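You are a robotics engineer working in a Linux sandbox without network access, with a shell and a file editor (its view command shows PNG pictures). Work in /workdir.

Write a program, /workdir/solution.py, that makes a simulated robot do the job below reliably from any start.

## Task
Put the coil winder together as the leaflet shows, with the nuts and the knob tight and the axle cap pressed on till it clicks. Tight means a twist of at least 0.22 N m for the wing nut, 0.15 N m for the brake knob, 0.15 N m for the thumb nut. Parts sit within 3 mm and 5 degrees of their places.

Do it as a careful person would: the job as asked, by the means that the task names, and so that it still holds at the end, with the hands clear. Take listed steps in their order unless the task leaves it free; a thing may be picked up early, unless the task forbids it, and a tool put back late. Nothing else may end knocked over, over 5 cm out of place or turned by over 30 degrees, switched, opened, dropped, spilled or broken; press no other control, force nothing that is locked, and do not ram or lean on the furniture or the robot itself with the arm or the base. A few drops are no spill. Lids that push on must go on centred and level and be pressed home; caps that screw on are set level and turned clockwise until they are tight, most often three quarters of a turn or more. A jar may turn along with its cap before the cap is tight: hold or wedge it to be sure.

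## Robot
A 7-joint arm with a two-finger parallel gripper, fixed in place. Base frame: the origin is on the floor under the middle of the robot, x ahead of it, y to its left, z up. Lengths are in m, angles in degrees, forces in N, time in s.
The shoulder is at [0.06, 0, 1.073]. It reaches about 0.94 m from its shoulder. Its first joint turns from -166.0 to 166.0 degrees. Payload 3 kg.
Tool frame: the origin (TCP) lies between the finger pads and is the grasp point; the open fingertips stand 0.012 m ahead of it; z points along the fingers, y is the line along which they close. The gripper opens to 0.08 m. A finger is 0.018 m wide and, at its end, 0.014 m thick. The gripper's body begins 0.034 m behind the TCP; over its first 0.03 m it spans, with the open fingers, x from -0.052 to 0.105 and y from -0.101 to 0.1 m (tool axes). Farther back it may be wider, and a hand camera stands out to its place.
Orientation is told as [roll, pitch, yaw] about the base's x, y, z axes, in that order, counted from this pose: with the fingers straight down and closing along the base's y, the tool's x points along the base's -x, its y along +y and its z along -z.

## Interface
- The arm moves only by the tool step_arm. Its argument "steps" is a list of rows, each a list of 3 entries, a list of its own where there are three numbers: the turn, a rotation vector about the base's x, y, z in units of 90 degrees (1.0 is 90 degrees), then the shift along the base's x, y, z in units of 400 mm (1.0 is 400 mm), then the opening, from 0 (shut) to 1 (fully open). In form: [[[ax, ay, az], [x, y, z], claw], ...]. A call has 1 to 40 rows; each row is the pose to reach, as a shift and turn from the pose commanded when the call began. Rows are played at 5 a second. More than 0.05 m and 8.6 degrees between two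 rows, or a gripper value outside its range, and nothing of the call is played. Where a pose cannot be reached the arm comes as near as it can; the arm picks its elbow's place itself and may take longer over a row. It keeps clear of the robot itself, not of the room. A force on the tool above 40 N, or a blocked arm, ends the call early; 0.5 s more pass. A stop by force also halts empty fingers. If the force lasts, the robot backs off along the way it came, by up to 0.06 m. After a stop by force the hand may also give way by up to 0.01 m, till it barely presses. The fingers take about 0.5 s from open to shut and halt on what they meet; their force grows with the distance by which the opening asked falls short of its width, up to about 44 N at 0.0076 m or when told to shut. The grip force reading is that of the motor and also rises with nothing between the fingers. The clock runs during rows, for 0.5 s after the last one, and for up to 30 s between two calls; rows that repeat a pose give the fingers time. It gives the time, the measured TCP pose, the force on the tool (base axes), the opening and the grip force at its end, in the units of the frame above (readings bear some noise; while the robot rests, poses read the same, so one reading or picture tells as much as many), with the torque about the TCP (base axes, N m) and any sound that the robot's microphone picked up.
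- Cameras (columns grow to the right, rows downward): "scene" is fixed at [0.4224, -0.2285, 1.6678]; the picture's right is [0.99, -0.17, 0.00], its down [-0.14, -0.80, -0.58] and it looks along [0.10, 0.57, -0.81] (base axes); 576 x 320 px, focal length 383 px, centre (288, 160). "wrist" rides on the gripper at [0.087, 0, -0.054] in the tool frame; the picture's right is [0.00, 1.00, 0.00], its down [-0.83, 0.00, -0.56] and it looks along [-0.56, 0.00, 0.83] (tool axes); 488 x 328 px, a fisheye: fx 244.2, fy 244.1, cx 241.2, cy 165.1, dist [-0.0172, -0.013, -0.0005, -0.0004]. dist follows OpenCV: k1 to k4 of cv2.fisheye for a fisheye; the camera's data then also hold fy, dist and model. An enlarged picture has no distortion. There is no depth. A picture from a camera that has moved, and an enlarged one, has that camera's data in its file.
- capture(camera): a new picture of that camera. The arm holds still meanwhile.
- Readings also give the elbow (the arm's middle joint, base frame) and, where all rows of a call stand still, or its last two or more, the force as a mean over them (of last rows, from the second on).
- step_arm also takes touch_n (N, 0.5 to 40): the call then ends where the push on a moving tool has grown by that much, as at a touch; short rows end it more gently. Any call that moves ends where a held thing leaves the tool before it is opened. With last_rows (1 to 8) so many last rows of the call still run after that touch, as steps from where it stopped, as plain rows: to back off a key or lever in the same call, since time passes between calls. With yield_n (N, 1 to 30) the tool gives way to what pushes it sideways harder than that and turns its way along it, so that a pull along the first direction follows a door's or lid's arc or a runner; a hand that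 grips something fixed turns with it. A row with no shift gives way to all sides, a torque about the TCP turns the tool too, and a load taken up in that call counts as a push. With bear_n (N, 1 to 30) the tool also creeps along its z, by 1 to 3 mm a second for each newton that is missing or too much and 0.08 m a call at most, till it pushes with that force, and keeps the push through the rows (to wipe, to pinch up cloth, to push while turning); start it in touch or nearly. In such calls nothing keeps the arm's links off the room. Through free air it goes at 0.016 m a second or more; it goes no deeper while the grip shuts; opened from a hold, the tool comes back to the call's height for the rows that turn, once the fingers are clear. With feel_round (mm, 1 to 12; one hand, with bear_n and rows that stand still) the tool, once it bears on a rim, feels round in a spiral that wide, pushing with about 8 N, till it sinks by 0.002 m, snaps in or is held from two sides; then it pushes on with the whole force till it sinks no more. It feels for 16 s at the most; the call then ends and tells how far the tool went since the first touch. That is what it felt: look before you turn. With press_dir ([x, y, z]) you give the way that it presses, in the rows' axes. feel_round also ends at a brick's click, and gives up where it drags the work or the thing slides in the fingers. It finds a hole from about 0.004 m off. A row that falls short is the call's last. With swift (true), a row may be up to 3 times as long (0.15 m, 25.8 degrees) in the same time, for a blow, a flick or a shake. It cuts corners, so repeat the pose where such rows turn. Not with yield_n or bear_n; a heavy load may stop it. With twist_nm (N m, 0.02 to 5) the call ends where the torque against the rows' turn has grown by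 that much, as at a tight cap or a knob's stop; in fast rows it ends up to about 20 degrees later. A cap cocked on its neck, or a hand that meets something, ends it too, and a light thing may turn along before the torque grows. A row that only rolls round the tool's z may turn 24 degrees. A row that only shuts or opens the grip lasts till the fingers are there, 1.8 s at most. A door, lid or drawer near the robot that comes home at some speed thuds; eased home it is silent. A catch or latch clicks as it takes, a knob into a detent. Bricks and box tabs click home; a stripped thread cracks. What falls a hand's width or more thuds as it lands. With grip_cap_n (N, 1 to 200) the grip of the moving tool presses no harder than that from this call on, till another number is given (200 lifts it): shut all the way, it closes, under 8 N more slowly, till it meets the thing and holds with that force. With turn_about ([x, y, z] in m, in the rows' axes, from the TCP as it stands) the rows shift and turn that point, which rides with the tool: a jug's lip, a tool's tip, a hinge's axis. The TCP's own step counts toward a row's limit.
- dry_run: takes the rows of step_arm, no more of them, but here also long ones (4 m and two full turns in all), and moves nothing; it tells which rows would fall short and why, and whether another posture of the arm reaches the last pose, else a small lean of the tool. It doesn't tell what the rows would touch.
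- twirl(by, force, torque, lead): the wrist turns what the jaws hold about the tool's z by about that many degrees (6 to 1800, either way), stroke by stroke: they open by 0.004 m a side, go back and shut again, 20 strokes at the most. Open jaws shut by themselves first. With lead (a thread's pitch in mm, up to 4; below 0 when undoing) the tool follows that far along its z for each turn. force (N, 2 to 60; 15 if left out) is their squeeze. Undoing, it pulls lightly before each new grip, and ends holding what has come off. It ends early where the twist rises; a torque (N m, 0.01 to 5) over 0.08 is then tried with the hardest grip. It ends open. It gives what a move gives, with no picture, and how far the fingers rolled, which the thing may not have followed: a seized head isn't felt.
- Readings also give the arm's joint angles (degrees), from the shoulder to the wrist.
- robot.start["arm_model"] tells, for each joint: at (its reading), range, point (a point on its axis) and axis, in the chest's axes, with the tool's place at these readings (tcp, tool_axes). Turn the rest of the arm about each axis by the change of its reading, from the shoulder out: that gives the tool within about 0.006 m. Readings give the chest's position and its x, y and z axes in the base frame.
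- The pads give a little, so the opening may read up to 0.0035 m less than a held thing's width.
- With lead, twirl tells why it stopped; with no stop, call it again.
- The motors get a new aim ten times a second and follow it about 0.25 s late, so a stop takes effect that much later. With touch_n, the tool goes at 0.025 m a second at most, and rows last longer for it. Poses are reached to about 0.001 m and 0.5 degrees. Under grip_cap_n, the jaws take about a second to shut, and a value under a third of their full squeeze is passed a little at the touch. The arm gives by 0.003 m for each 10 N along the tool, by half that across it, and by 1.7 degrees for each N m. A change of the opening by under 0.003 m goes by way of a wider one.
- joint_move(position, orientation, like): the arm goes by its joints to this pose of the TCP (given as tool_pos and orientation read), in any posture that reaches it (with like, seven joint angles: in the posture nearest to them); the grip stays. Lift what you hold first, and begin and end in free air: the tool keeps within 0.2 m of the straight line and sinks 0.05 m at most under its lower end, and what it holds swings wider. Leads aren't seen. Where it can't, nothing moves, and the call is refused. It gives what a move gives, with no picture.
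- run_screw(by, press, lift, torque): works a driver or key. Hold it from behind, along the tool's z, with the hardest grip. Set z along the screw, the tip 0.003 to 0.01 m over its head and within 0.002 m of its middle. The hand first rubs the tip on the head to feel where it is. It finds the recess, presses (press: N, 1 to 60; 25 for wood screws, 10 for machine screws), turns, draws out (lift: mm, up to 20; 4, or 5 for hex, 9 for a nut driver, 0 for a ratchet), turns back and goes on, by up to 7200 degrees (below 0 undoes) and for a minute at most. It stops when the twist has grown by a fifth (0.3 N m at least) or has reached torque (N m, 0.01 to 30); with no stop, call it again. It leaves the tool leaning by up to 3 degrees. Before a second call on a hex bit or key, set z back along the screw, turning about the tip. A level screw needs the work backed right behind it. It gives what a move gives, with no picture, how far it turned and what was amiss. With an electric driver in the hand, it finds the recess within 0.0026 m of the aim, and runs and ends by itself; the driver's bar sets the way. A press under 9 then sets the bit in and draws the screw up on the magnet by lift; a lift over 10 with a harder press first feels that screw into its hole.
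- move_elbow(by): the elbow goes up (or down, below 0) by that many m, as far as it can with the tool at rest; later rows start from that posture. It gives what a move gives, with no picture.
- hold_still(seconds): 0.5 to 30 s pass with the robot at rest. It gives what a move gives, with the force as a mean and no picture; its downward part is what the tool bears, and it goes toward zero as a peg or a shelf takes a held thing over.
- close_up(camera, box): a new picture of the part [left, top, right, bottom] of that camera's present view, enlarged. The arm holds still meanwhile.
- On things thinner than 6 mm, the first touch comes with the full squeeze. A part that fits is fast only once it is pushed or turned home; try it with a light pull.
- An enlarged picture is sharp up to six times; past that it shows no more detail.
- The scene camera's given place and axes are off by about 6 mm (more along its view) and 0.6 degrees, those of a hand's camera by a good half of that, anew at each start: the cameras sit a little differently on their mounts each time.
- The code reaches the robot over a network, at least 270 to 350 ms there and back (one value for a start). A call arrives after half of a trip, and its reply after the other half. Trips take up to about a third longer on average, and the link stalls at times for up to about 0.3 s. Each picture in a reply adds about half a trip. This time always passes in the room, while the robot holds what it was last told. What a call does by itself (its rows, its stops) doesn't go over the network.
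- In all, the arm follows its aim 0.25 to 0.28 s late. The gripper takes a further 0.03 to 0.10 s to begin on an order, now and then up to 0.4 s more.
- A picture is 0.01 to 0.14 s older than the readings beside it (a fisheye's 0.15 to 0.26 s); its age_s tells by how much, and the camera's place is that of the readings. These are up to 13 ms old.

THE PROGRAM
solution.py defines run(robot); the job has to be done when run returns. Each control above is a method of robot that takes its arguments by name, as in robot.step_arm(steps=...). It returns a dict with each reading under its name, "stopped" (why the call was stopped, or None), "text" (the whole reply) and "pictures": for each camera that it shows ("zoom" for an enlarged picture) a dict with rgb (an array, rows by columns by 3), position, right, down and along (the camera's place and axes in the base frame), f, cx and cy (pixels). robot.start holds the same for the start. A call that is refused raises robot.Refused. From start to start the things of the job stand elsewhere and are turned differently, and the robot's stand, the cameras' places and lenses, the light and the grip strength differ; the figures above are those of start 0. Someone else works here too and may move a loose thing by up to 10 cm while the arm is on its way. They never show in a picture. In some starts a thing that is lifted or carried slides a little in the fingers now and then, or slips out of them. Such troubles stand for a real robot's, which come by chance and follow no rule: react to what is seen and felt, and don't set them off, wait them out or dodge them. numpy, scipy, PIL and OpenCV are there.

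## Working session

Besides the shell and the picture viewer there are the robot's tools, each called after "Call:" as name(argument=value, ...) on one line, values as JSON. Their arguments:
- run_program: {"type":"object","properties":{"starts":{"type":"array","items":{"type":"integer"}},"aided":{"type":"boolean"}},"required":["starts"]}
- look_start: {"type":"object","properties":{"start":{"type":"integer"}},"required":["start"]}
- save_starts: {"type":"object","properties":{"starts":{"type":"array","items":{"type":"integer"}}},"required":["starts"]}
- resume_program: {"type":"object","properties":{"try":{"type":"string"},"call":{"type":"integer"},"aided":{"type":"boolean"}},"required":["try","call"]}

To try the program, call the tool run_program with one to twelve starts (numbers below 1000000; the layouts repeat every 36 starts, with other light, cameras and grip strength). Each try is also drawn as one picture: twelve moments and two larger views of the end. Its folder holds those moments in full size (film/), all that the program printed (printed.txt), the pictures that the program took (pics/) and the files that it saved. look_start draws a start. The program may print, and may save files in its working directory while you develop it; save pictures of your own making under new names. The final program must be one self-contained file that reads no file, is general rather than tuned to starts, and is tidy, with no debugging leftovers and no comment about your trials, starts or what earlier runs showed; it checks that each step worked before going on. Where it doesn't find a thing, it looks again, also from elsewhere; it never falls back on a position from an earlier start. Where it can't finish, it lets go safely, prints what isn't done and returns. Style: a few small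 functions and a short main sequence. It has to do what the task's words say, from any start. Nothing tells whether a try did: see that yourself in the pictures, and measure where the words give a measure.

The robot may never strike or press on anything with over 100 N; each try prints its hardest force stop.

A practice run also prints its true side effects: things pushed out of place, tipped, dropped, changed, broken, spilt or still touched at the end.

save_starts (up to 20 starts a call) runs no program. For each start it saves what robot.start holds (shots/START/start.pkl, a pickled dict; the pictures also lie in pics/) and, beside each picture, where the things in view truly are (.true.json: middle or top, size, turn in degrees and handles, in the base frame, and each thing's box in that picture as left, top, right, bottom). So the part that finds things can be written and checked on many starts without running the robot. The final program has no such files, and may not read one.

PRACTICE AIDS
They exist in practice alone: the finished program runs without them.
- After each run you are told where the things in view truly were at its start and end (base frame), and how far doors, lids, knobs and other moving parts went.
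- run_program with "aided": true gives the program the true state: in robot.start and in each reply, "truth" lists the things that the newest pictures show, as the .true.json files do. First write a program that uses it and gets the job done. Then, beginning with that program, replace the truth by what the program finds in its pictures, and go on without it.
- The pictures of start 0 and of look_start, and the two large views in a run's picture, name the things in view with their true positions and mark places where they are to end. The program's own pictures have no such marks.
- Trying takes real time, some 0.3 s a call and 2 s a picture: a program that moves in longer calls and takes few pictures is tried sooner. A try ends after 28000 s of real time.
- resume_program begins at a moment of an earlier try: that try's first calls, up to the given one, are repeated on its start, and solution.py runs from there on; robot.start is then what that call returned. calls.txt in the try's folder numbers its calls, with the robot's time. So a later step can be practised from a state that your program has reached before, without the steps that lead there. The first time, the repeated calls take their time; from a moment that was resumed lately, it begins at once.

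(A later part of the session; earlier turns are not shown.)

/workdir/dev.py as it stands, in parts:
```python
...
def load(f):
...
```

Call:
run_program(starts=[0,1,2,10,15], aided=true)

```text
start 0: the program ran to its end; ended at 1199 s after 635 calls; force stops 0; side effects: none; picture: runs/016_start0/film.png
truly, at the start (base frame, m): cork disc middle [0.769, 0.192, 0.744], turned -3.0 degrees; wire spool middle [0.2, 0.674, 0.765], turned -158.0 degrees; felt pad middle [0.233, 0.772, 0.744], turned 19.0 degrees; felt pad middle [0.427, 0.325, 0.744], turned -138.0 degrees; steel spring middle [0.492, 0.216, 0.75], turned -8.0 degrees; grooved roller middle [0.31, 0.385, 0.746], turned -55.0 degrees; grooved roller middle [0.467, 0.293, 0.746], turned 13.0 degrees; grooved roller middle [0.233, 0.411, 0.746], turned -159.0 degrees; grooved roller middle [0.661, 0.245, 0.746], turned -80.0 degrees; grooved roller middle [0.546, 0.23, 0.746], turned -166.0 degrees; roller cover middle [0.705, 0.053, 0.744], turned 125.0 degrees; hand wheel middle [0.865, 0.356, 0.762], turned -147.0 degrees; winding mandrel middle [0.306, 0.631, 0.81], turned -11.0 degrees; wing nut middle [0.396, 0.747, 0.75], turned 21.0 degrees; brake knob middle [0.356, 0.426, 0.746], turned -101.0 degrees; thumb nut middle [0.304, 0.521, 0.744], turned -91.0 degrees
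truly, at the end (base frame, m): wire spool middle [0.428, 0.548, 0.789], turned -178.0 degrees; felt pad middle [0.464, 0.495, 0.768], turned -157.0 degrees; grooved roller middle [0.53, 0.414, 0.762], turned 151.0 degrees; roller cover middle [0.516, 0.443, 0.773], turned 135.0 degrees; hand wheel middle [0.865, 0.356, 0.762], turned -147.0 degrees; winding mandrel middle [0.306, 0.631, 0.81], turned -11.0 degrees; wing nut middle [0.428, 0.548, 0.824], turned 89.0 degrees; brake knob middle [0.464, 0.495, 0.798], turned -133.0 degrees; thumb nut middle [0.492, 0.419, 0.782], turned 163.0 degrees; thumb nut middle [0.54, 0.467, 0.782], turned -171.0 degrees; axle cap middle [0.244, 0.581, 0.747], turned 104.0 degrees; coil winder leaflet middle [0.725, 0.624, 0.873], turned -50.0 degrees; enamel mug middle [1.128, 0.322, 0.78], turned 95.0 degrees
calibration [-6.98 -0.48  7.33 -0.15  0.04 -0.09 -0.46  3.19 -1.02] 83 [0.11 0.26 0.4 ]
hand wheel: the fingers cannot get at it
Stopped: the arm did not get through: out of reach. Not done: hand wheel, axle cap, winding mandrel.
## calls 636 sim 1198.6 real 1222

start 1: the program ran to its end; ended at 1310 s after 698 calls; force stops 3, the hardest at 40 N; side effects: none; picture: runs/016_start1/film.png
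truly, at the start (base frame, m): cork disc middle [0.718, 0.002, 0.744], turned 173.0 degrees; wire spool middle [0.326, 0.693, 0.765], turned 109.0 degrees; felt pad middle [0.063, 0.446, 0.744], turned 89.0 degrees; felt pad middle [0.43, 0.141, 0.744], turned 4.0 degrees; steel spring middle [0.065, 0.518, 0.75], turned 54.0 degrees; grooved roller middle [0.514, 0.419, 0.746], turned -145.0 degrees; grooved roller middle [0.528, -0.018, 0.746], turned -168.0 degrees; grooved roller middle [0.805, 0.304, 0.746], turned -159.0 degrees; grooved roller middle [0.304, 0.295, 0.746], turned 100.0 degrees; grooved roller middle [0.243, 0.317, 0.746], turned 49.0 degrees; roller cover middle [0.664, 0.141, 0.744], turned 96.0 degrees; hand wheel middle [0.796, 0.071, 0.762], turned 89.0 degrees; winding mandrel middle [0.146, 0.55, 0.81], turned -34.0 degrees; wing nut middle [0.121, 0.42, 0.75], turned 92.0 degrees; brake knob middle [0.376, 0.632, 0.746], turned -71.0 degrees; thumb nut middle [0.21, 0.382, 0.744], turned -3.0 degrees
truly, at the end (base frame, m): wire spool middle [0.357, 0.477, 0.789], turned 7.0 degrees; felt pad middle [0.393, 0.424, 0.768], turned 69.0 degrees; grooved roller middle [0.417, 0.386, 0.762], turned -46.0 degrees; grooved roller middle [0.459, 0.343, 0.762], turned -152.0 degrees; roller cover middle [0.446, 0.372, 0.773], turned 134.0 degrees; hand wheel middle [0.796, 0.071, 0.762], turned 89.0 degrees; winding mandrel middle [0.146, 0.55, 0.81], turned -34.0 degrees; wing nut middle [0.357, 0.477, 0.824], turned 137.0 degrees; brake knob middle [0.393, 0.424, 0.798], turned -146.0 degrees; thumb nut middle [0.421, 0.348, 0.782], turned -107.0 degrees; thumb nut middle [0.47, 0.396, 0.782], turned -19.0 degrees; axle cap middle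 [0.19, 0.656, 0.747], turned 12.0 degrees; wooden block middle [0.146, 0.55, 0.753], turned -34.0 degrees; coil winder leaflet middle [0.623, 0.52, 0.873], turned -39.0 degrees
calibration [ 3.07  1.73 -2.28  0.23  0.05 -0.11 -0.96 -4.36  1.02] 85 [0.08 0.23 0.69]
grooved roller: it slipped out of the fingers
wing nut: it does not get tight
Stopped: the arm did not get through: stopped in row 3: the force on the tool passed its limit at 40 N (the readings are from after the stop); the commanded pose is now the measured one. Not done: wing nut, hand wheel, axle cap, winding mandrel.
Traceback (most recent call last):
  File "solution.py", line 1033, in run
    try: _job(REC)
         ~~~~^^^^^
  File "solution.py", line 1011, in run
    arm.play(arm.path(arm.aim, arm.aim.level(max(240, arm.at[2]))))
    ~~~~~~~~^^^^^^^^^^^^^^^^^^^^^^^^^^^^^^^^^^^^^^^^^^^^^^^^^^^^^^^
  File "solution.py", line 190, in play
    raise Trouble("it slipped out of the fingers")
<run_path>.Trouble: it slipped out of the fingers

## calls 699 sim 1310.3 real 1537

start 2: the program ran to its end; ended at 1329 s after 763 calls; force stops 0; side effects: none; picture: runs/016_start2/film.png
truly, at the start (base frame, m): cork disc middle [0.507, 0.14, 0.744], turned -23.0 degrees; wire spool middle [0.023, 0.636, 0.765], turned -148.0 degrees; felt pad middle [0.222, 0.392, 0.744], turned -126.0 degrees; felt pad middle [0.357, 0.18, 0.744], turned 77.0 degrees; steel spring middle [0.157, 0.38, 0.75], turned 83.0 degrees; grooved roller middle [0.33, 0.335, 0.746], turned 167.0 degrees; grooved roller middle [0.593, 0.145, 0.746], turned 167.0 degrees; grooved roller middle [0.278, 0.279, 0.746], turned -74.0 degrees; grooved roller middle [0.387, 0.3, 0.746], turned -12.0 degrees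; grooved roller middle [0.255, 0.429, 0.746], turned 157.0 degrees; roller cover middle [0.636, 0.329, 0.744], turned -126.0 degrees; hand wheel middle [0.523, 0.276, 0.762], turned 162.0 degrees; winding mandrel middle [0.15, 0.825, 0.81], turned -62.0 degrees; wing nut middle [0.173, 0.508, 0.75], turned 102.0 degrees; brake knob middle [0.123, 0.478, 0.746], turned 98.0 degrees; thumb nut middle [0.2, 0.444, 0.744], turned 20.0 degrees
truly, at the end (base frame, m): cork disc middle [0.507, 0.14, 0.744], turned -23.0 degrees; wire spool middle [0.023, 0.636, 0.765], turned -148.0 degrees; felt pad middle [0.222, 0.392, 0.744], turned -126.0 degrees; felt pad middle [0.357, 0.18, 0.744], turned 77.0 degrees; steel spring middle [0.157, 0.38, 0.75], turned 83.0 degrees; grooved roller middle [0.336, 0.496, 0.762], turned -113.0 degrees; grooved roller middle [0.347, 0.44, 0.768], turned 141.0 degrees; grooved roller middle [0.332, 0.47, 0.762], turned -101.0 degrees; grooved roller middle [0.359, 0.399, 0.762], turned -40.0 degrees; grooved roller middle [0.311, 0.492, 0.762], turned 87.0 degrees; roller cover middle [0.636, 0.329, 0.744], turned -126.0 degrees; hand wheel middle [0.523, 0.276, 0.762], turned 162.0 degrees; winding mandrel middle [0.15, 0.825, 0.81], turned -62.0 degrees; wing nut middle [0.173, 0.508, 0.75], turned 102.0 degrees; brake knob middle [0.123, 0.478, 0.746], turned 98.0 degrees; thumb nut middle [0.2, 0.444, 0.744], turned 20.0 degrees
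calibration [-2.39 -1.82 -0.48  0.03 -0.33 -0.17  3.85  1.96 -0.96] 81 [0.08 0.21 0.54]
grooved roller: it slipped out of the fingers
grooved roller: it slipped out of the fingers
grooved roller: it is nowhere to be seen
grooved roller: it is nowhere to be seen
grooved roller: it is nowhere to be seen
grooved roller: it is nowhere to be seen
grooved roller: it is nowhere to be seen
Stopped: the grooved roller could not be fitted. Not done: grooved roller, grooved roller, roller cover, thumb nut, thumb nut, felt pad, felt pad, steel spring, brake knob, cork disc, wire spool, wing nut, hand wheel, axle cap, winding mandrel.
## calls 764 sim 1329.3 real 1242

start 10: the program ran to its end; ended at 130 s after 81 calls; force stops 0; side effects: none; picture: runs/016_start10/film.png
truly, at the start (base frame, m): cork disc middle [0.217, -0.622, 0.744], turned 15.0 degrees; wire spool middle [0.689, 0.012, 0.765], turned -93.0 degrees; felt pad middle [0.397, -0.157, 0.744], turned -71.0 degrees; felt pad middle [0.298, -0.552, 0.744], turned 169.0 degrees; steel spring middle [0.28, -0.267, 0.75], turned 35.0 degrees; grooved roller middle [0.536, -0.158, 0.746], turned 51.0 degrees; grooved roller middle [0.433, -0.097, 0.746], turned -104.0 degrees; grooved roller middle [0.233, -0.272, 0.746], turned -119.0 degrees; grooved roller middle [0.256, -0.213, 0.746], turned 67.0 degrees; grooved roller middle [0.314, -0.229, 0.746], turned -82.0 degrees; roller cover middle [0.085, -0.44, 0.744], turned -101.0 degrees; hand wheel middle [0.207, -0.371, 0.762], turned 19.0 degrees; winding mandrel middle [0.732, -0.153, 0.81], turned -131.0 degrees; wing nut middle [0.511, 0.021, 0.75], turned -65.0 degrees; brake knob middle [0.6, -0.144, 0.746], turned 171.0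 degrees; thumb nut middle [0.641, -0.238, 0.744], turned 29.0 degrees
truly, at the end (base frame, m): cork disc middle [0.217, -0.622, 0.744], turned 15.0 degrees; wire spool middle [0.689, 0.012, 0.765], turned -93.0 degrees; felt pad middle [0.397, -0.157, 0.744], turned -71.0 degrees; felt pad middle [0.298, -0.552, 0.744], turned 169.0 degrees; steel spring middle [0.28, -0.267, 0.75], turned 35.0 degrees; grooved roller middle [0.536, -0.158, 0.746], turned 51.0 degrees; grooved roller middle [0.433, -0.097, 0.746], turned -104.0 degrees; grooved roller middle [0.233, -0.272, 0.746], turned -119.0 degrees; grooved roller middle [0.256, -0.213, 0.746], turned 67.0 degrees; grooved roller middle [0.314, -0.229, 0.746], turned -82.0 degrees; roller cover middle [0.085, -0.44, 0.744], turned -101.0 degrees; hand wheel middle [0.207, -0.371, 0.762], turned 19.0 degrees; winding mandrel middle [0.732, -0.153, 0.81], turned -131.0 degrees; wing nut middle [0.511, 0.021, 0.75], turned -65.0 degrees; brake knob middle [0.6, -0.144, 0.746], turned 171.0 degrees; thumb nut middle [0.641, -0.238, 0.744], turned 29.0 degrees
calibration [-1.88  1.18  4.48  0.12  0.51  0.58 -7.16 -2.3  -1.01] 85 [0.06 0.21 0.33]
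Stopped: the arm did not get through: out of reach. Not done: grooved roller, grooved roller, grooved roller, grooved roller, grooved roller, roller cover, thumb nut, thumb nut, felt pad, felt pad, steel spring, brake knob, cork disc, wire spool, wing nut, hand wheel, axle cap, winding mandrel.
## calls 82 sim 130.2 real 114

start 15: the program ran to its end; ended at 45 s after 31 calls; force stops 0; side effects: none; picture: runs/016_start15/film.png
truly, at the start (base frame, m): cork disc middle [0.661, 0.386, 0.744], turned -46.0 degrees; wire spool middle [0.285, 0.751, 0.765], turned -105.0 degrees; felt pad middle [0.401, 0.646, 0.744], turned -98.0 degrees; felt pad middle [0.553, 0.146, 0.744], turned -18.0 degrees; steel spring middle [0.236, 0.839, 0.75], turned -150.0 degrees; grooved roller middle [0.315, 0.307, 0.746], turned -90.0 degrees; grooved roller middle [0.28, 0.441, 0.746], turned 61.0 degrees; grooved roller middle [0.703, 0.217, 0.746], turned 28.0 degrees; grooved roller middle [0.339, 0.357, 0.746], turned -63.0 degrees; grooved roller middle [0.485, 0.239, 0.746], turned 35.0 degrees; roller cover middle [0.447, 0.156, 0.744], turned -44.0 degrees; hand wheel middle [0.593, 0.272, 0.762], turned -142.0 degrees; winding mandrel middle [0.081, 0.696, 0.81], turned -52.0 degrees; wing nut middle [0.002, 0.715, 0.75], turned 89.0 degrees; brake knob middle [0.105, 0.475, 0.746], turned 110.0 degrees; thumb nut middle [0.214, 0.536, 0.744], turned 77.0 degrees
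truly, at the end (base frame, m): cork disc middle [0.661, 0.386, 0.744], turned -46.0 degrees; wire spool middle [0.285, 0.751, 0.765], turned -105.0 degrees; felt pad middle [0.401, 0.646, 0.744], turned -98.0 degrees; felt pad middle [0.553, 0.146, 0.744], turned -18.0 degrees; steel spring middle [0.236, 0.839, 0.75], turned -150.0 degrees; grooved roller middle [0.315, 0.307, 0.746], turned -90.0 degrees; grooved roller middle [0.28, 0.441, 0.746], turned 61.0 degrees; grooved roller middle [0.703, 0.217, 0.746], turned 28.0 degrees; grooved roller middle [0.339, 0.357, 0.746], turned -63.0 degrees; grooved roller middle [0.485, 0.239, 0.746], turned 35.0 degrees; roller cover middle [0.447, 0.156, 0.744], turned -44.0 degrees; hand wheel middle [0.593, 0.272, 0.762], turned -142.0 degrees; winding mandrel middle [0.081, 0.696, 0.81], turned -52.0 degrees; wing nut middle [0.002, 0.715, 0.75], turned 89.0 degrees; brake knob middle [0.105, 0.475, 0.746], turned 110.0 degrees; thumb nut middle [0.214, 0.536, 0.744], turned 77.0 degrees
calibration [-5.43  5.98  1.53  0.44 -1.06  1.43  1.64 -0.91 -2.91] 47 [0.37 1.3  3.21]
Stopped: the winder's pins cannot be made out. Not done: grooved roller, grooved roller, grooved roller, grooved roller, grooved roller, roller cover, thumb nut, thumb nut, felt pad, felt pad, steel spring, brake knob, cork disc, wire spool, wing nut, hand wheel, axle cap, winding mandrel.
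## calls 32 sim 44.5 real 39
```

```bash
cd /workdir; cat > nt.py <<'E'
import pickle,sys,glob,re
pat=sys.argv[2] if len(sys.argv)>2 else '.'
for f in sorted(glob.glob(f'runs/{sys.argv[1]}/log.pkl')):
    print('==',f.split('/')[1],end=' ')
    for i,l in enumerate(pickle.load(open(f,'rb'))):
        for t,kw in l.get('notes',[]):
            if re.search(pat,t):
                for w in ('grooved ','steel ','brake ',' disc','wire ','hand ','axle ','winding ',' pad'): t=t.replace(w,'')
                print(('\n%d '%i if t.startswith(('hover','TROUBLE')) else '| ')+t,end=' ')
    print()
E
python3 nt.py '016_start1'
```

```text
== 016_start1 | survey 18 
90 hover roller 0.65 [ 0.3 -0.5 0. ] 270.0 0 | held roller 0.39 [-0.2 0. 0. ] 20.7 | held roller 0.41 [-0. 0. 0.] 20.7 | aim [0. 0.9 2.6] 10 | depth 5.0 | check roller 0.53 [ 0. -0.4 0. ] 0.0 
111 hover roller 0.63 [ 0. -1.1 0. ] 320.0 0 | held roller 0.5 [-0.4 -0. -0. ] 21.3 | held roller 0.46 [-0.1 0.1 0. ] 21.3 | aim [0.2 0.6 2.6] 0 | depth 4.7 | check roller 0.6 [0.2 0. 0. ] 0.0 
133 hover roller 0.7 [-0.3 -0.6 0. ] 310.0 -15 | held roller 0.39 [ 0. 0. -0.] 21.2 
140 TROUBLE roller it slipped out of the fingers [303.6 206.3 46.4] 
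151 hover roller 0.69 [-0.4 0.1 0. ] 280.0 0 | held roller 0.56 [0.2 0.1 0. ] 21.1 | held roller 0.47 [0. 0. 0.] 21.1 | aim [-0.1 0.5 3.8] 220 | depth 4.8 | check roller 0.62 [0.1 0.1 0. ] 0.0 
173 hover roller 0.62 [ 0. -0.1 0. ] 230.0 0 | held roller 0.55 [0.3 0. 0. ] 21.0 | held roller 0.48 [-0. 0. 0.] 21.0 | aim [-0. -0.2 2.8] 0 | depth 3.6 | check roller 0.6 [ 0.3 -0.3 0. ] 0.0 
198 hover roller 0.65 [ 0.1 -0.2 0. ] 320.0 -15 | held roller 0.45 [ 0.5 0.1 -0.1] 20.6 
214 hover roller 0.65 [-0.1 0.9 0. ] 309.92 0 | held roller 0.51 [0.5 0.1 0. ] 20.7 | held roller 0.38 [-0. 0. 0.] 20.7 | aim [-0.4 -0.2 2.2] 330 | depth 5.1 | check roller 0.63 [-0.1 -0.2 0. ] 0.0 
234 hover roller cover 0.78 [-0.3 -1. 0. ] 231.5 0 | held roller cover 0.58 [0.2 0.1 0. ] 58.2 | held roller cover 0.56 [ 0.1 0.1 -0. ] 58.2 | aim [-0.4 0. 2.7] 269.88 | depth 1.59 | felt 14.89 [ 0.8 -0.9 -14.9] | check roller cover 0.59 [ 0.5 -0.4 0. ] 0.0 
257 hover thumb nut 0.48 [-0.3 -0.5 0. ] 290.0 0 | held thumb nut 0.57 [ 0.1 -0. -0. ] 21.9 | held thumb nut 0.51 [0.1 0. 0. ] 21.9 | aim [-0.3 0.2 3.3] 93.91 | depth 1.0 | felt 4.3 [ 0.3 0.6 -4.3] stopped in row 2: it sank and bears again, or is held from two sides; the commanded pose i | pull -3.1 [-0.6 -0.4 -0.2] | stop 2107.05 [1.1 0.2 5.8] stopped in row 5: the torque grew by the amount asked; the c | torque 0.13 0.11 0.08 -0.01 0.07 0.11 0.16 0.17 0.24 0.33 | check thumb nut 0.48 [ 0.4 -0.3 0. ] 0.0 
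328 hover thumb nut 0.44 [-0.1 0.1 0. ] 60.0 0 | held thumb nut 0.55 [0. 0.1 0. ] 21.6 | held thumb nut 0.48 [ 0.1 -0. -0. ] 21.6 | aim [-0. 0.4 2.7] 94.04 | depth 0.3 | felt 0.7 [ 0.3 0.2 -0.7] stopped in row 2: it sank and bears again, or is held from two sides; the commanded pose i | pull -5.2 [-0.6 -0.6 0.2] | stop 2119.6 [-0.2 0.8 8. ] stopped in row 10: the torque grew by the amount asked; the | torque 0.08 0.18 0.17 0.22 0.25 0.34 | check thumb nut 0.53 [0.1 0.2 0. ] 0.0 
388 hover felt 0.63 [ 0.3 -0.6 0. ] 250.0 0 | held felt 0.5 [-0.2 0.1 -0. ] 27.1 | held felt 0.42 [ 0. -0.1 -0. ] 27.1 | aim [-0.4 -0.2 2.8] 310 | depth 4.6 | check felt 0.56 [-0.1 -0.6 0. ] 0.0 
411 hover felt 0.6 [-0.3 -0.5 0. ] 330.0 0 | held felt 0.44 [0.3 0. 0. ] 26.6 | held felt 0.37 [-0.1 0. -0. ] 26.6 | aim [-0.1 -0.3 2.7] 310 | depth 4.3 | check felt 0.51 [-0.1 -0.6 0. ] 0.0 
437 hover spring 0.42 [ 1. -0.9 0. ] 30.0 0 | held spring 0.38 [1.8 0.1 0. ] 12.0 | held spring 0.43 [-2.5 -0.1 0. ] 12.0 | aim [-0.4 -0.3 2.5] 200 | depth 5.31 | check spring 0.41 [-0.6 0.4 0. ] 0.0 
465 hover knob 0.39 [ 1.1 -0.8 0. ] 350.0 8 | held knob 0.33 [0.1 0.1 0. ] 26.3 
482 hover knob 0.42 [-0.3 0.8 0. ] 70.1 0 | held knob 0.44 [ 0.1 0.1 -0. ] 26.7 | held knob 0.36 [ 0.1 0. -0. ] 26.7 | aim [-0.7 0.3 3. ] 101.86 | depth 0.4 | felt 1.2 [ 0.3 0.3 -1.2] stopped in row 2: it sank and bears again, or is held from two sides; the commanded pose i | pull -5.7 [-0.2 -0.2 -0. ] | stop 2063.3 [1. 0. 8.3] stopped in row 7: the torque grew by the amount asked; the c | torque 0.1 0.09 0.19 0.18 0.15 0.2 0.15 0.18 0.29 | check knob 0.32 [0.1 0.1 0. ] 0.0 
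548 hover cork 0.6 [-1. -0.5 0. ] 280.0 0 | held cork 0.46 [ 0.3 0.1 -0. ] 46.9 | held cork 0.36 [-0.2 -0. 0. ] 46.9 | aim [-0. -1.6 3.4] 340 | depth 3.7 | check cork 0.5 [-0.1 0.3 0. ] 0.0 
573 hover spool 0.63 [ 0. -0.3 0. ] 330.0 0 | held spool 0.5 [ 0.2 0.1 -0. ] 57.6 | held spool 0.5 [ 0. 0.1 -0. ] 57.6 | aim [0.3 0.4 3.2] 320 | depth 4.4 | check spool 0.53 [0. 0.6 0. ] 0.0 
597 hover wing nut 0.58 [-0.2 -0.7 0. ] 317.5 0 | held wing nut 0.48 [ 0. 0.1 -0. ] 17.2 | held wing nut 0.41 [ 0.1 -0. 0. ] 17.2 | aim [0.4 0.4 4. ] 108.1 | depth 0.4 | felt 5.3 [ 0.2 -0.4 -5.3] stopped in row 2: it sank and bears again, or is held from two sides; the commanded pose i | pull -6.3 [0.3 0.7 0.1] | stop 1795.2 [ 0.6 -0.2 5.1] stopped in row 5: the torque grew by the amount asked; the c | torque 0.04 0.06 0.06 0.15 0.08 0.15 0.16 0.2 0.13 0.2 0.19 0.22 0.16 0.22 0.19 0.21 0.22 0.23 0.19 0.2 0.22 0.19 0.13 0.15 0.21 0.21 0.19 0.2 0.17 0.19 0.2 0.17 0.16 0.2 0.24 0.01 0.01 -0.02 0.03 0.04 
694 TROUBLE wing nut it does not get tight [-136.4 12.1 86.4] 
```

```bash
cd /workdir && ls && wc -l src/*.py && cat src/a.py
```

```text
c1.py
c2.py
data
dev.py
dump.py
geo.py
lg.py
mk.sh
mont.py
nt.py
old
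pics
runs
shots
solution.py
src
st.py
start0
t1.py
t2.py
t3.py
t4.py
t5.py
t6.py
t7.py
v
xlib.py
  243 src/a.py
  296 src/b.py
  126 src/c.py
  346 src/d.py
   31 src/rec.py
 1042 total
"""Puts the coil winder together.

Lengths are in mm and angles in degrees. Once the winder's plate is found, places are given in
its frame: the origin lies on the table between the cover studs, x runs along the plate toward
the hand wheel, y points away from the robot and z up.
"""
from dataclasses import dataclass, field, replace

import cv2
import numpy as np
from scipy.optimize import least_squares
from scipy.spatial.transform import Rotation

UP = np.array([0.0, 0.0, 1.0])
SHOULDER = np.array([60.0, 0.0, 1073.0])
TABLE_HEIGHT = 740.0
FINGERTIP = 12.4
FINGERS_DOWN = np.diag([-1.0, 1.0, -1.0])
ROLL_RANGE = 150
CAMERA_AT = np.array([87.0, 0.0, -54.0])
CAMERA_AXES = np.array([[0, 1, 0], [-0.8269, 0, -0.5623], [-0.5623, 0, 0.8269]]).T
PLATE_TOP = 16.0
PLATE_MIDDLE = np.array([-1.0, 4.0, 0.0])
PLATE_SIZE = (354.0, 120.0)


class Trouble(Exception):
    """A step has not worked."""


def spin(axis, degrees):
    return Rotation.from_euler(axis, degrees, degrees=True).as_matrix()


def toward(degrees):
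    """Level unit vectors that point in the given directions."""
    angle = np.radians(degrees)
    return np.stack([np.cos(angle), np.sin(angle), 0 * angle], -1)


def direction(vector):
    return np.degrees(np.arctan2(vector[1], vector[0]))


def spread(vector):
    return np.hypot(vector[..., 0], vector[..., 1])


def at_height(point, z):
    return np.array([point[0], point[1], z], float)


def grid(middle, half_x, half_y, step):
    x, y = np.meshgrid(*(step * np.arange(-(half // step), half // step + 1) for half in (half_x, half_y)))
    return middle + np.dstack([x, y, 0 * x])


@dataclass(eq=False)
class Pose:
    """A pose of the tool: the camera's side of the hand faces heading, and tilt raises that side."""
    at: np.ndarray
    heading: float
    tilt: float = 0.0

    @property
    def axes(self):
        ahead, side, tilt = toward(self.heading), toward(self.heading - 90), np.radians(self.tilt)
        return np.array([np.cos(tilt) * ahead + np.sin(tilt) * UP, side, np.sin(tilt) * ahead - np.cos(tilt) * UP]).T

    def raised(self, by):
        return replace(self, at=self.at + by * UP)

    def level(self, z):
        return replace(self, at=at_height(self.at, z))


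class View:
    """A picture with the place and the axes of its camera."""

    def __init__(self, picture, at, axes):
        self.picture, self.rgb = picture, picture["rgb"]
        self.focal, self.centre = picture["f"], np.array([picture["cx"], picture["cy"]]) - 0.5
        self.fisheye = picture["dist"] if picture.get("model") == "fisheye" else None
        self.at, self.axes = at, axes
        self.fields = {}

    def project(self, points):
        ray = (points - self.at) @ self.axes
        if self.fisheye is None:
            scale = 1 / np.maximum(ray[..., 2], 1e-3)
        else:
            angle = np.minimum(np.arctan2(spread(ray), ray[..., 2]), 1.5)
            scale = angle * np.polyval([*self.fisheye[::-1], 1], angle ** 2) / (spread(ray) + 1e-9)
        return ray[..., :2] * scale[..., None] * self.focal + self.centre

    def sample(self, image, points):
        """The image's values at a two-dimensional array of points; zero outside the picture."""
        return cv2.remap(image, self.project(points).astype(np.float32), None, cv2.INTER_LINEAR)

    def edges(self, blur):
        """Edges as vectors of twice their angle, each near unit length at its crest."""
        if blur not in self.fields:
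            image = cv2.GaussianBlur(np.log(self.rgb.astype(np.float32) + 25), (0, 0), blur)
            gx, gy = (cv2.Scharr(image, -1, *order) * blur / 32 for order in ((1, 0), (0, 1)))
            near = cv2.getStructuringElement(cv2.MORPH_ELLIPSE, (2 * int(2 * blur + 0.5) + 1,) * 2)
            strength = cv2.dilate((gx * gx + gy * gy).sum(2), near) + 0.05 ** 2
            self.fields[blur] = np.dstack([(gy * gy - gx * gx).sum(2), -2 * (gx * gy).sum(2)]) / strength[..., None]
        return self.fields[blur]


class Arm:
    """The robot, addressed in the work frame."""

    def __init__(self, robot):
        self.robot = robot
        self.lens = robot.capture(camera="wrist")["pictures"]["wrist"]
        self.origin, self.frame = TABLE_HEIGHT * UP, np.eye(3)
        self.mount_at, self.mount_axes = CAMERA_AT, CAMERA_AXES
        self.reading = robot.hold_still(seconds=0.5)
        self.aim_at, self.aim_axes, self.aim_opening = self.at, self.axes, 80.0
        self.adrift = True
        self.held = None

    @property
    def at(self):
        return self.to_work(1000 * np.array(self.reading["tool_pos"]))

    @property
    def axes(self):
        return self.frame.T @ spin("xyz", self.reading["orientation"]) @ FINGERS_DOWN

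    @property
    def aim(self):
        return Pose(self.aim_at, direction(self.aim_axes[:, 1]) + 90, np.degrees(np.arcsin(self.aim_axes[2, 0])))

    @property
    def opening(self):
        return 1000 * self.reading["opening"]

    @property
    def shoulder(self):
        return self.to_work(SHOULDER)

    def to_work(self, point):
        return (point - self.origin) @ self.frame

    def move_frame(self, origin, yaw):
        """Takes the given place and turn as the new work frame."""
        turn = spin("z", yaw)
        self.aim_at, self.aim_axes = (self.aim_at - origin) @ turn, turn.T @ self.aim_axes
        self.origin, self.frame = self.origin + self.frame @ origin, self.frame @ turn

    def bearing(self, point):
        return direction(point - self.shoulder)

    def roll(self, pose):
        """How far the wrist is rolled from the middle of its range."""
        return (pose.heading - self.bearing(pose.at) - 45) % 360 - 180

    def reaches(self, pose):
        along = pose.axes[:, 2]
        wrist = pose.at - 207 * along - self.shoulder
        stretch = np.hypot(np.linalg.norm(np.cross(wrist, along)) - 88, wrist @ along)
        return 205 < stretch < 712 and abs(self.roll(pose)) <= ROLL_RANGE

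    def path(self, start, end, pace=40.0):
        """Poses along a straight line, with the wrist rolling within its range."""
        swing = (self.bearing(end.at) - self.bearing(start.at) + 180) % 360 - 180
        shift, turn, lean = end.at - start.at, self.roll(end) - self.roll(start) + swing, end.tilt - start.tilt
        count = int(max(np.linalg.norm(shift) / pace, np.hypot(turn, lean) / 8)) + 1
        return [Pose(start.at + share * shift, start.heading + share * turn, start.tilt + share * lean)
                for share in np.arange(1, count + 1) / count]

    def play(self, poses, **options):
        """Goes through the poses, one a row; tells whether it came to their end."""
        for first in range(0, len(poses), 40):
            batch, start = poses[first:first + 40], self.aim_at
            steps = [[list(self.frame @ Rotation.from_matrix(pose.axes @ self.aim_axes.T).as_rotvec() / (np.pi / 2)),
                      list(self.frame @ (pose.at - start) / 400), min(1.0, self.aim_opening / 80)] for pose in batch]
            self.reading = self.robot.step_arm(steps=steps, **options)
            self.aim_at, self.aim_axes = batch[-1].at, batch[-1].axes
            reason = self.reading["stopped"] or ""
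            if "row's line" in reason:
                line = self.aim_at - start
                self.aim_at = start + line * ((self.at - start) @ line) / max(line @ line, 1e-9)
                return False
            if reason or "out of reach" in self.reading["text"] or "bear_n" in options:
                self.aim_at, self.aim_axes, self.adrift = self.at, self.axes, True
                if "left the tool" in reason:
                    raise Trouble("it slipped out of the fingers")
                return False
        return True

    def move(self, pose, pace=40.0):
        if not self.play(self.path(self.aim, pose, pace)):
            raise Trouble(f"the arm did not get through: {self.reading['stopped'] or 'out of reach'}")

    def feel(self, pose, pace, force=5):
        """Moves till the pose is reached or something is touched; gives the way that is left."""
        self.play(self.path(self.aim, pose, pace) + [pose], touch_n=force)
        return np.linalg.norm(self.aim_at - pose.at)

    def fingers(self, opening, force=200):
        self.aim_opening = opening
        self.play([self.aim] * 2, grip_cap_n=force)

    def anchor(self):
        """After a stop the robot's own aim is known only roughly; this sets it anew."""
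        aim = self.aim
        turn = Rotation.from_matrix(self.frame @ aim.axes @ FINGERS_DOWN).as_euler("xyz", degrees=True)
        self.reading = self.robot.joint_move(position=list((self.origin + self.frame @ aim.at) / 1000), orientation=list(turn))
        self.aim_axes, self.adrift = aim.axes, False

    def settle(self):
        self.reading = self.robot.hold_still(seconds=0.5)

    def view(self, picture):
        return View(picture, self.at + self.axes @ self.mount_at, self.axes @ self.mount_axes)

    def look(self, point=None, width=None):
        """A picture from the resting hand: the whole view, or about width across around the point."""
        self.settle()
        if point is None:
            return self.view(self.robot.capture(camera="wrist")["pictures"]["wrist"])
        whole = self.view(self.lens)
        size = np.array(whole.rgb.shape[1::-1])
        half = np.clip(whole.focal * np.arctan(width / 2 / np.linalg.norm(point - whole.at)), 36, 150)
        middle = np.clip(whole.project(point), half, size - half)
        box = [int(round(edge)) for edge in (*(middle - half), *(middle + half))]
        return self.view(self.robot.close_up(camera="wrist", box=box)["pictures"]["zoom"])

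    def scene(self):
        picture = self.robot.capture(camera="scene")["pictures"]["scene"]
        axes = np.array([picture["right"], picture["down"], picture["along"]]).T
        return View(picture, self.to_work(1000 * np.array(picture["position"])), self.frame.T @ axes)

    def outlook(self, point, height=380.0, slant=0.4):
        """The pose from which the camera, at the given height, looks outward and down at the point."""
        outward, distance = self.bearing(point), spread(point - self.shoulder)
        stand = np.clip(distance - slant * height, 300, 640)
        tilt = np.clip(22 - np.degrees(np.arctan2(distance - stand, height)), -20, 30)
        pose = Pose(at_height(self.shoulder + stand * toward(outward), height), outward + 180, tilt)
        return replace(pose, at=pose.at - pose.axes @ CAMERA_AT)
```

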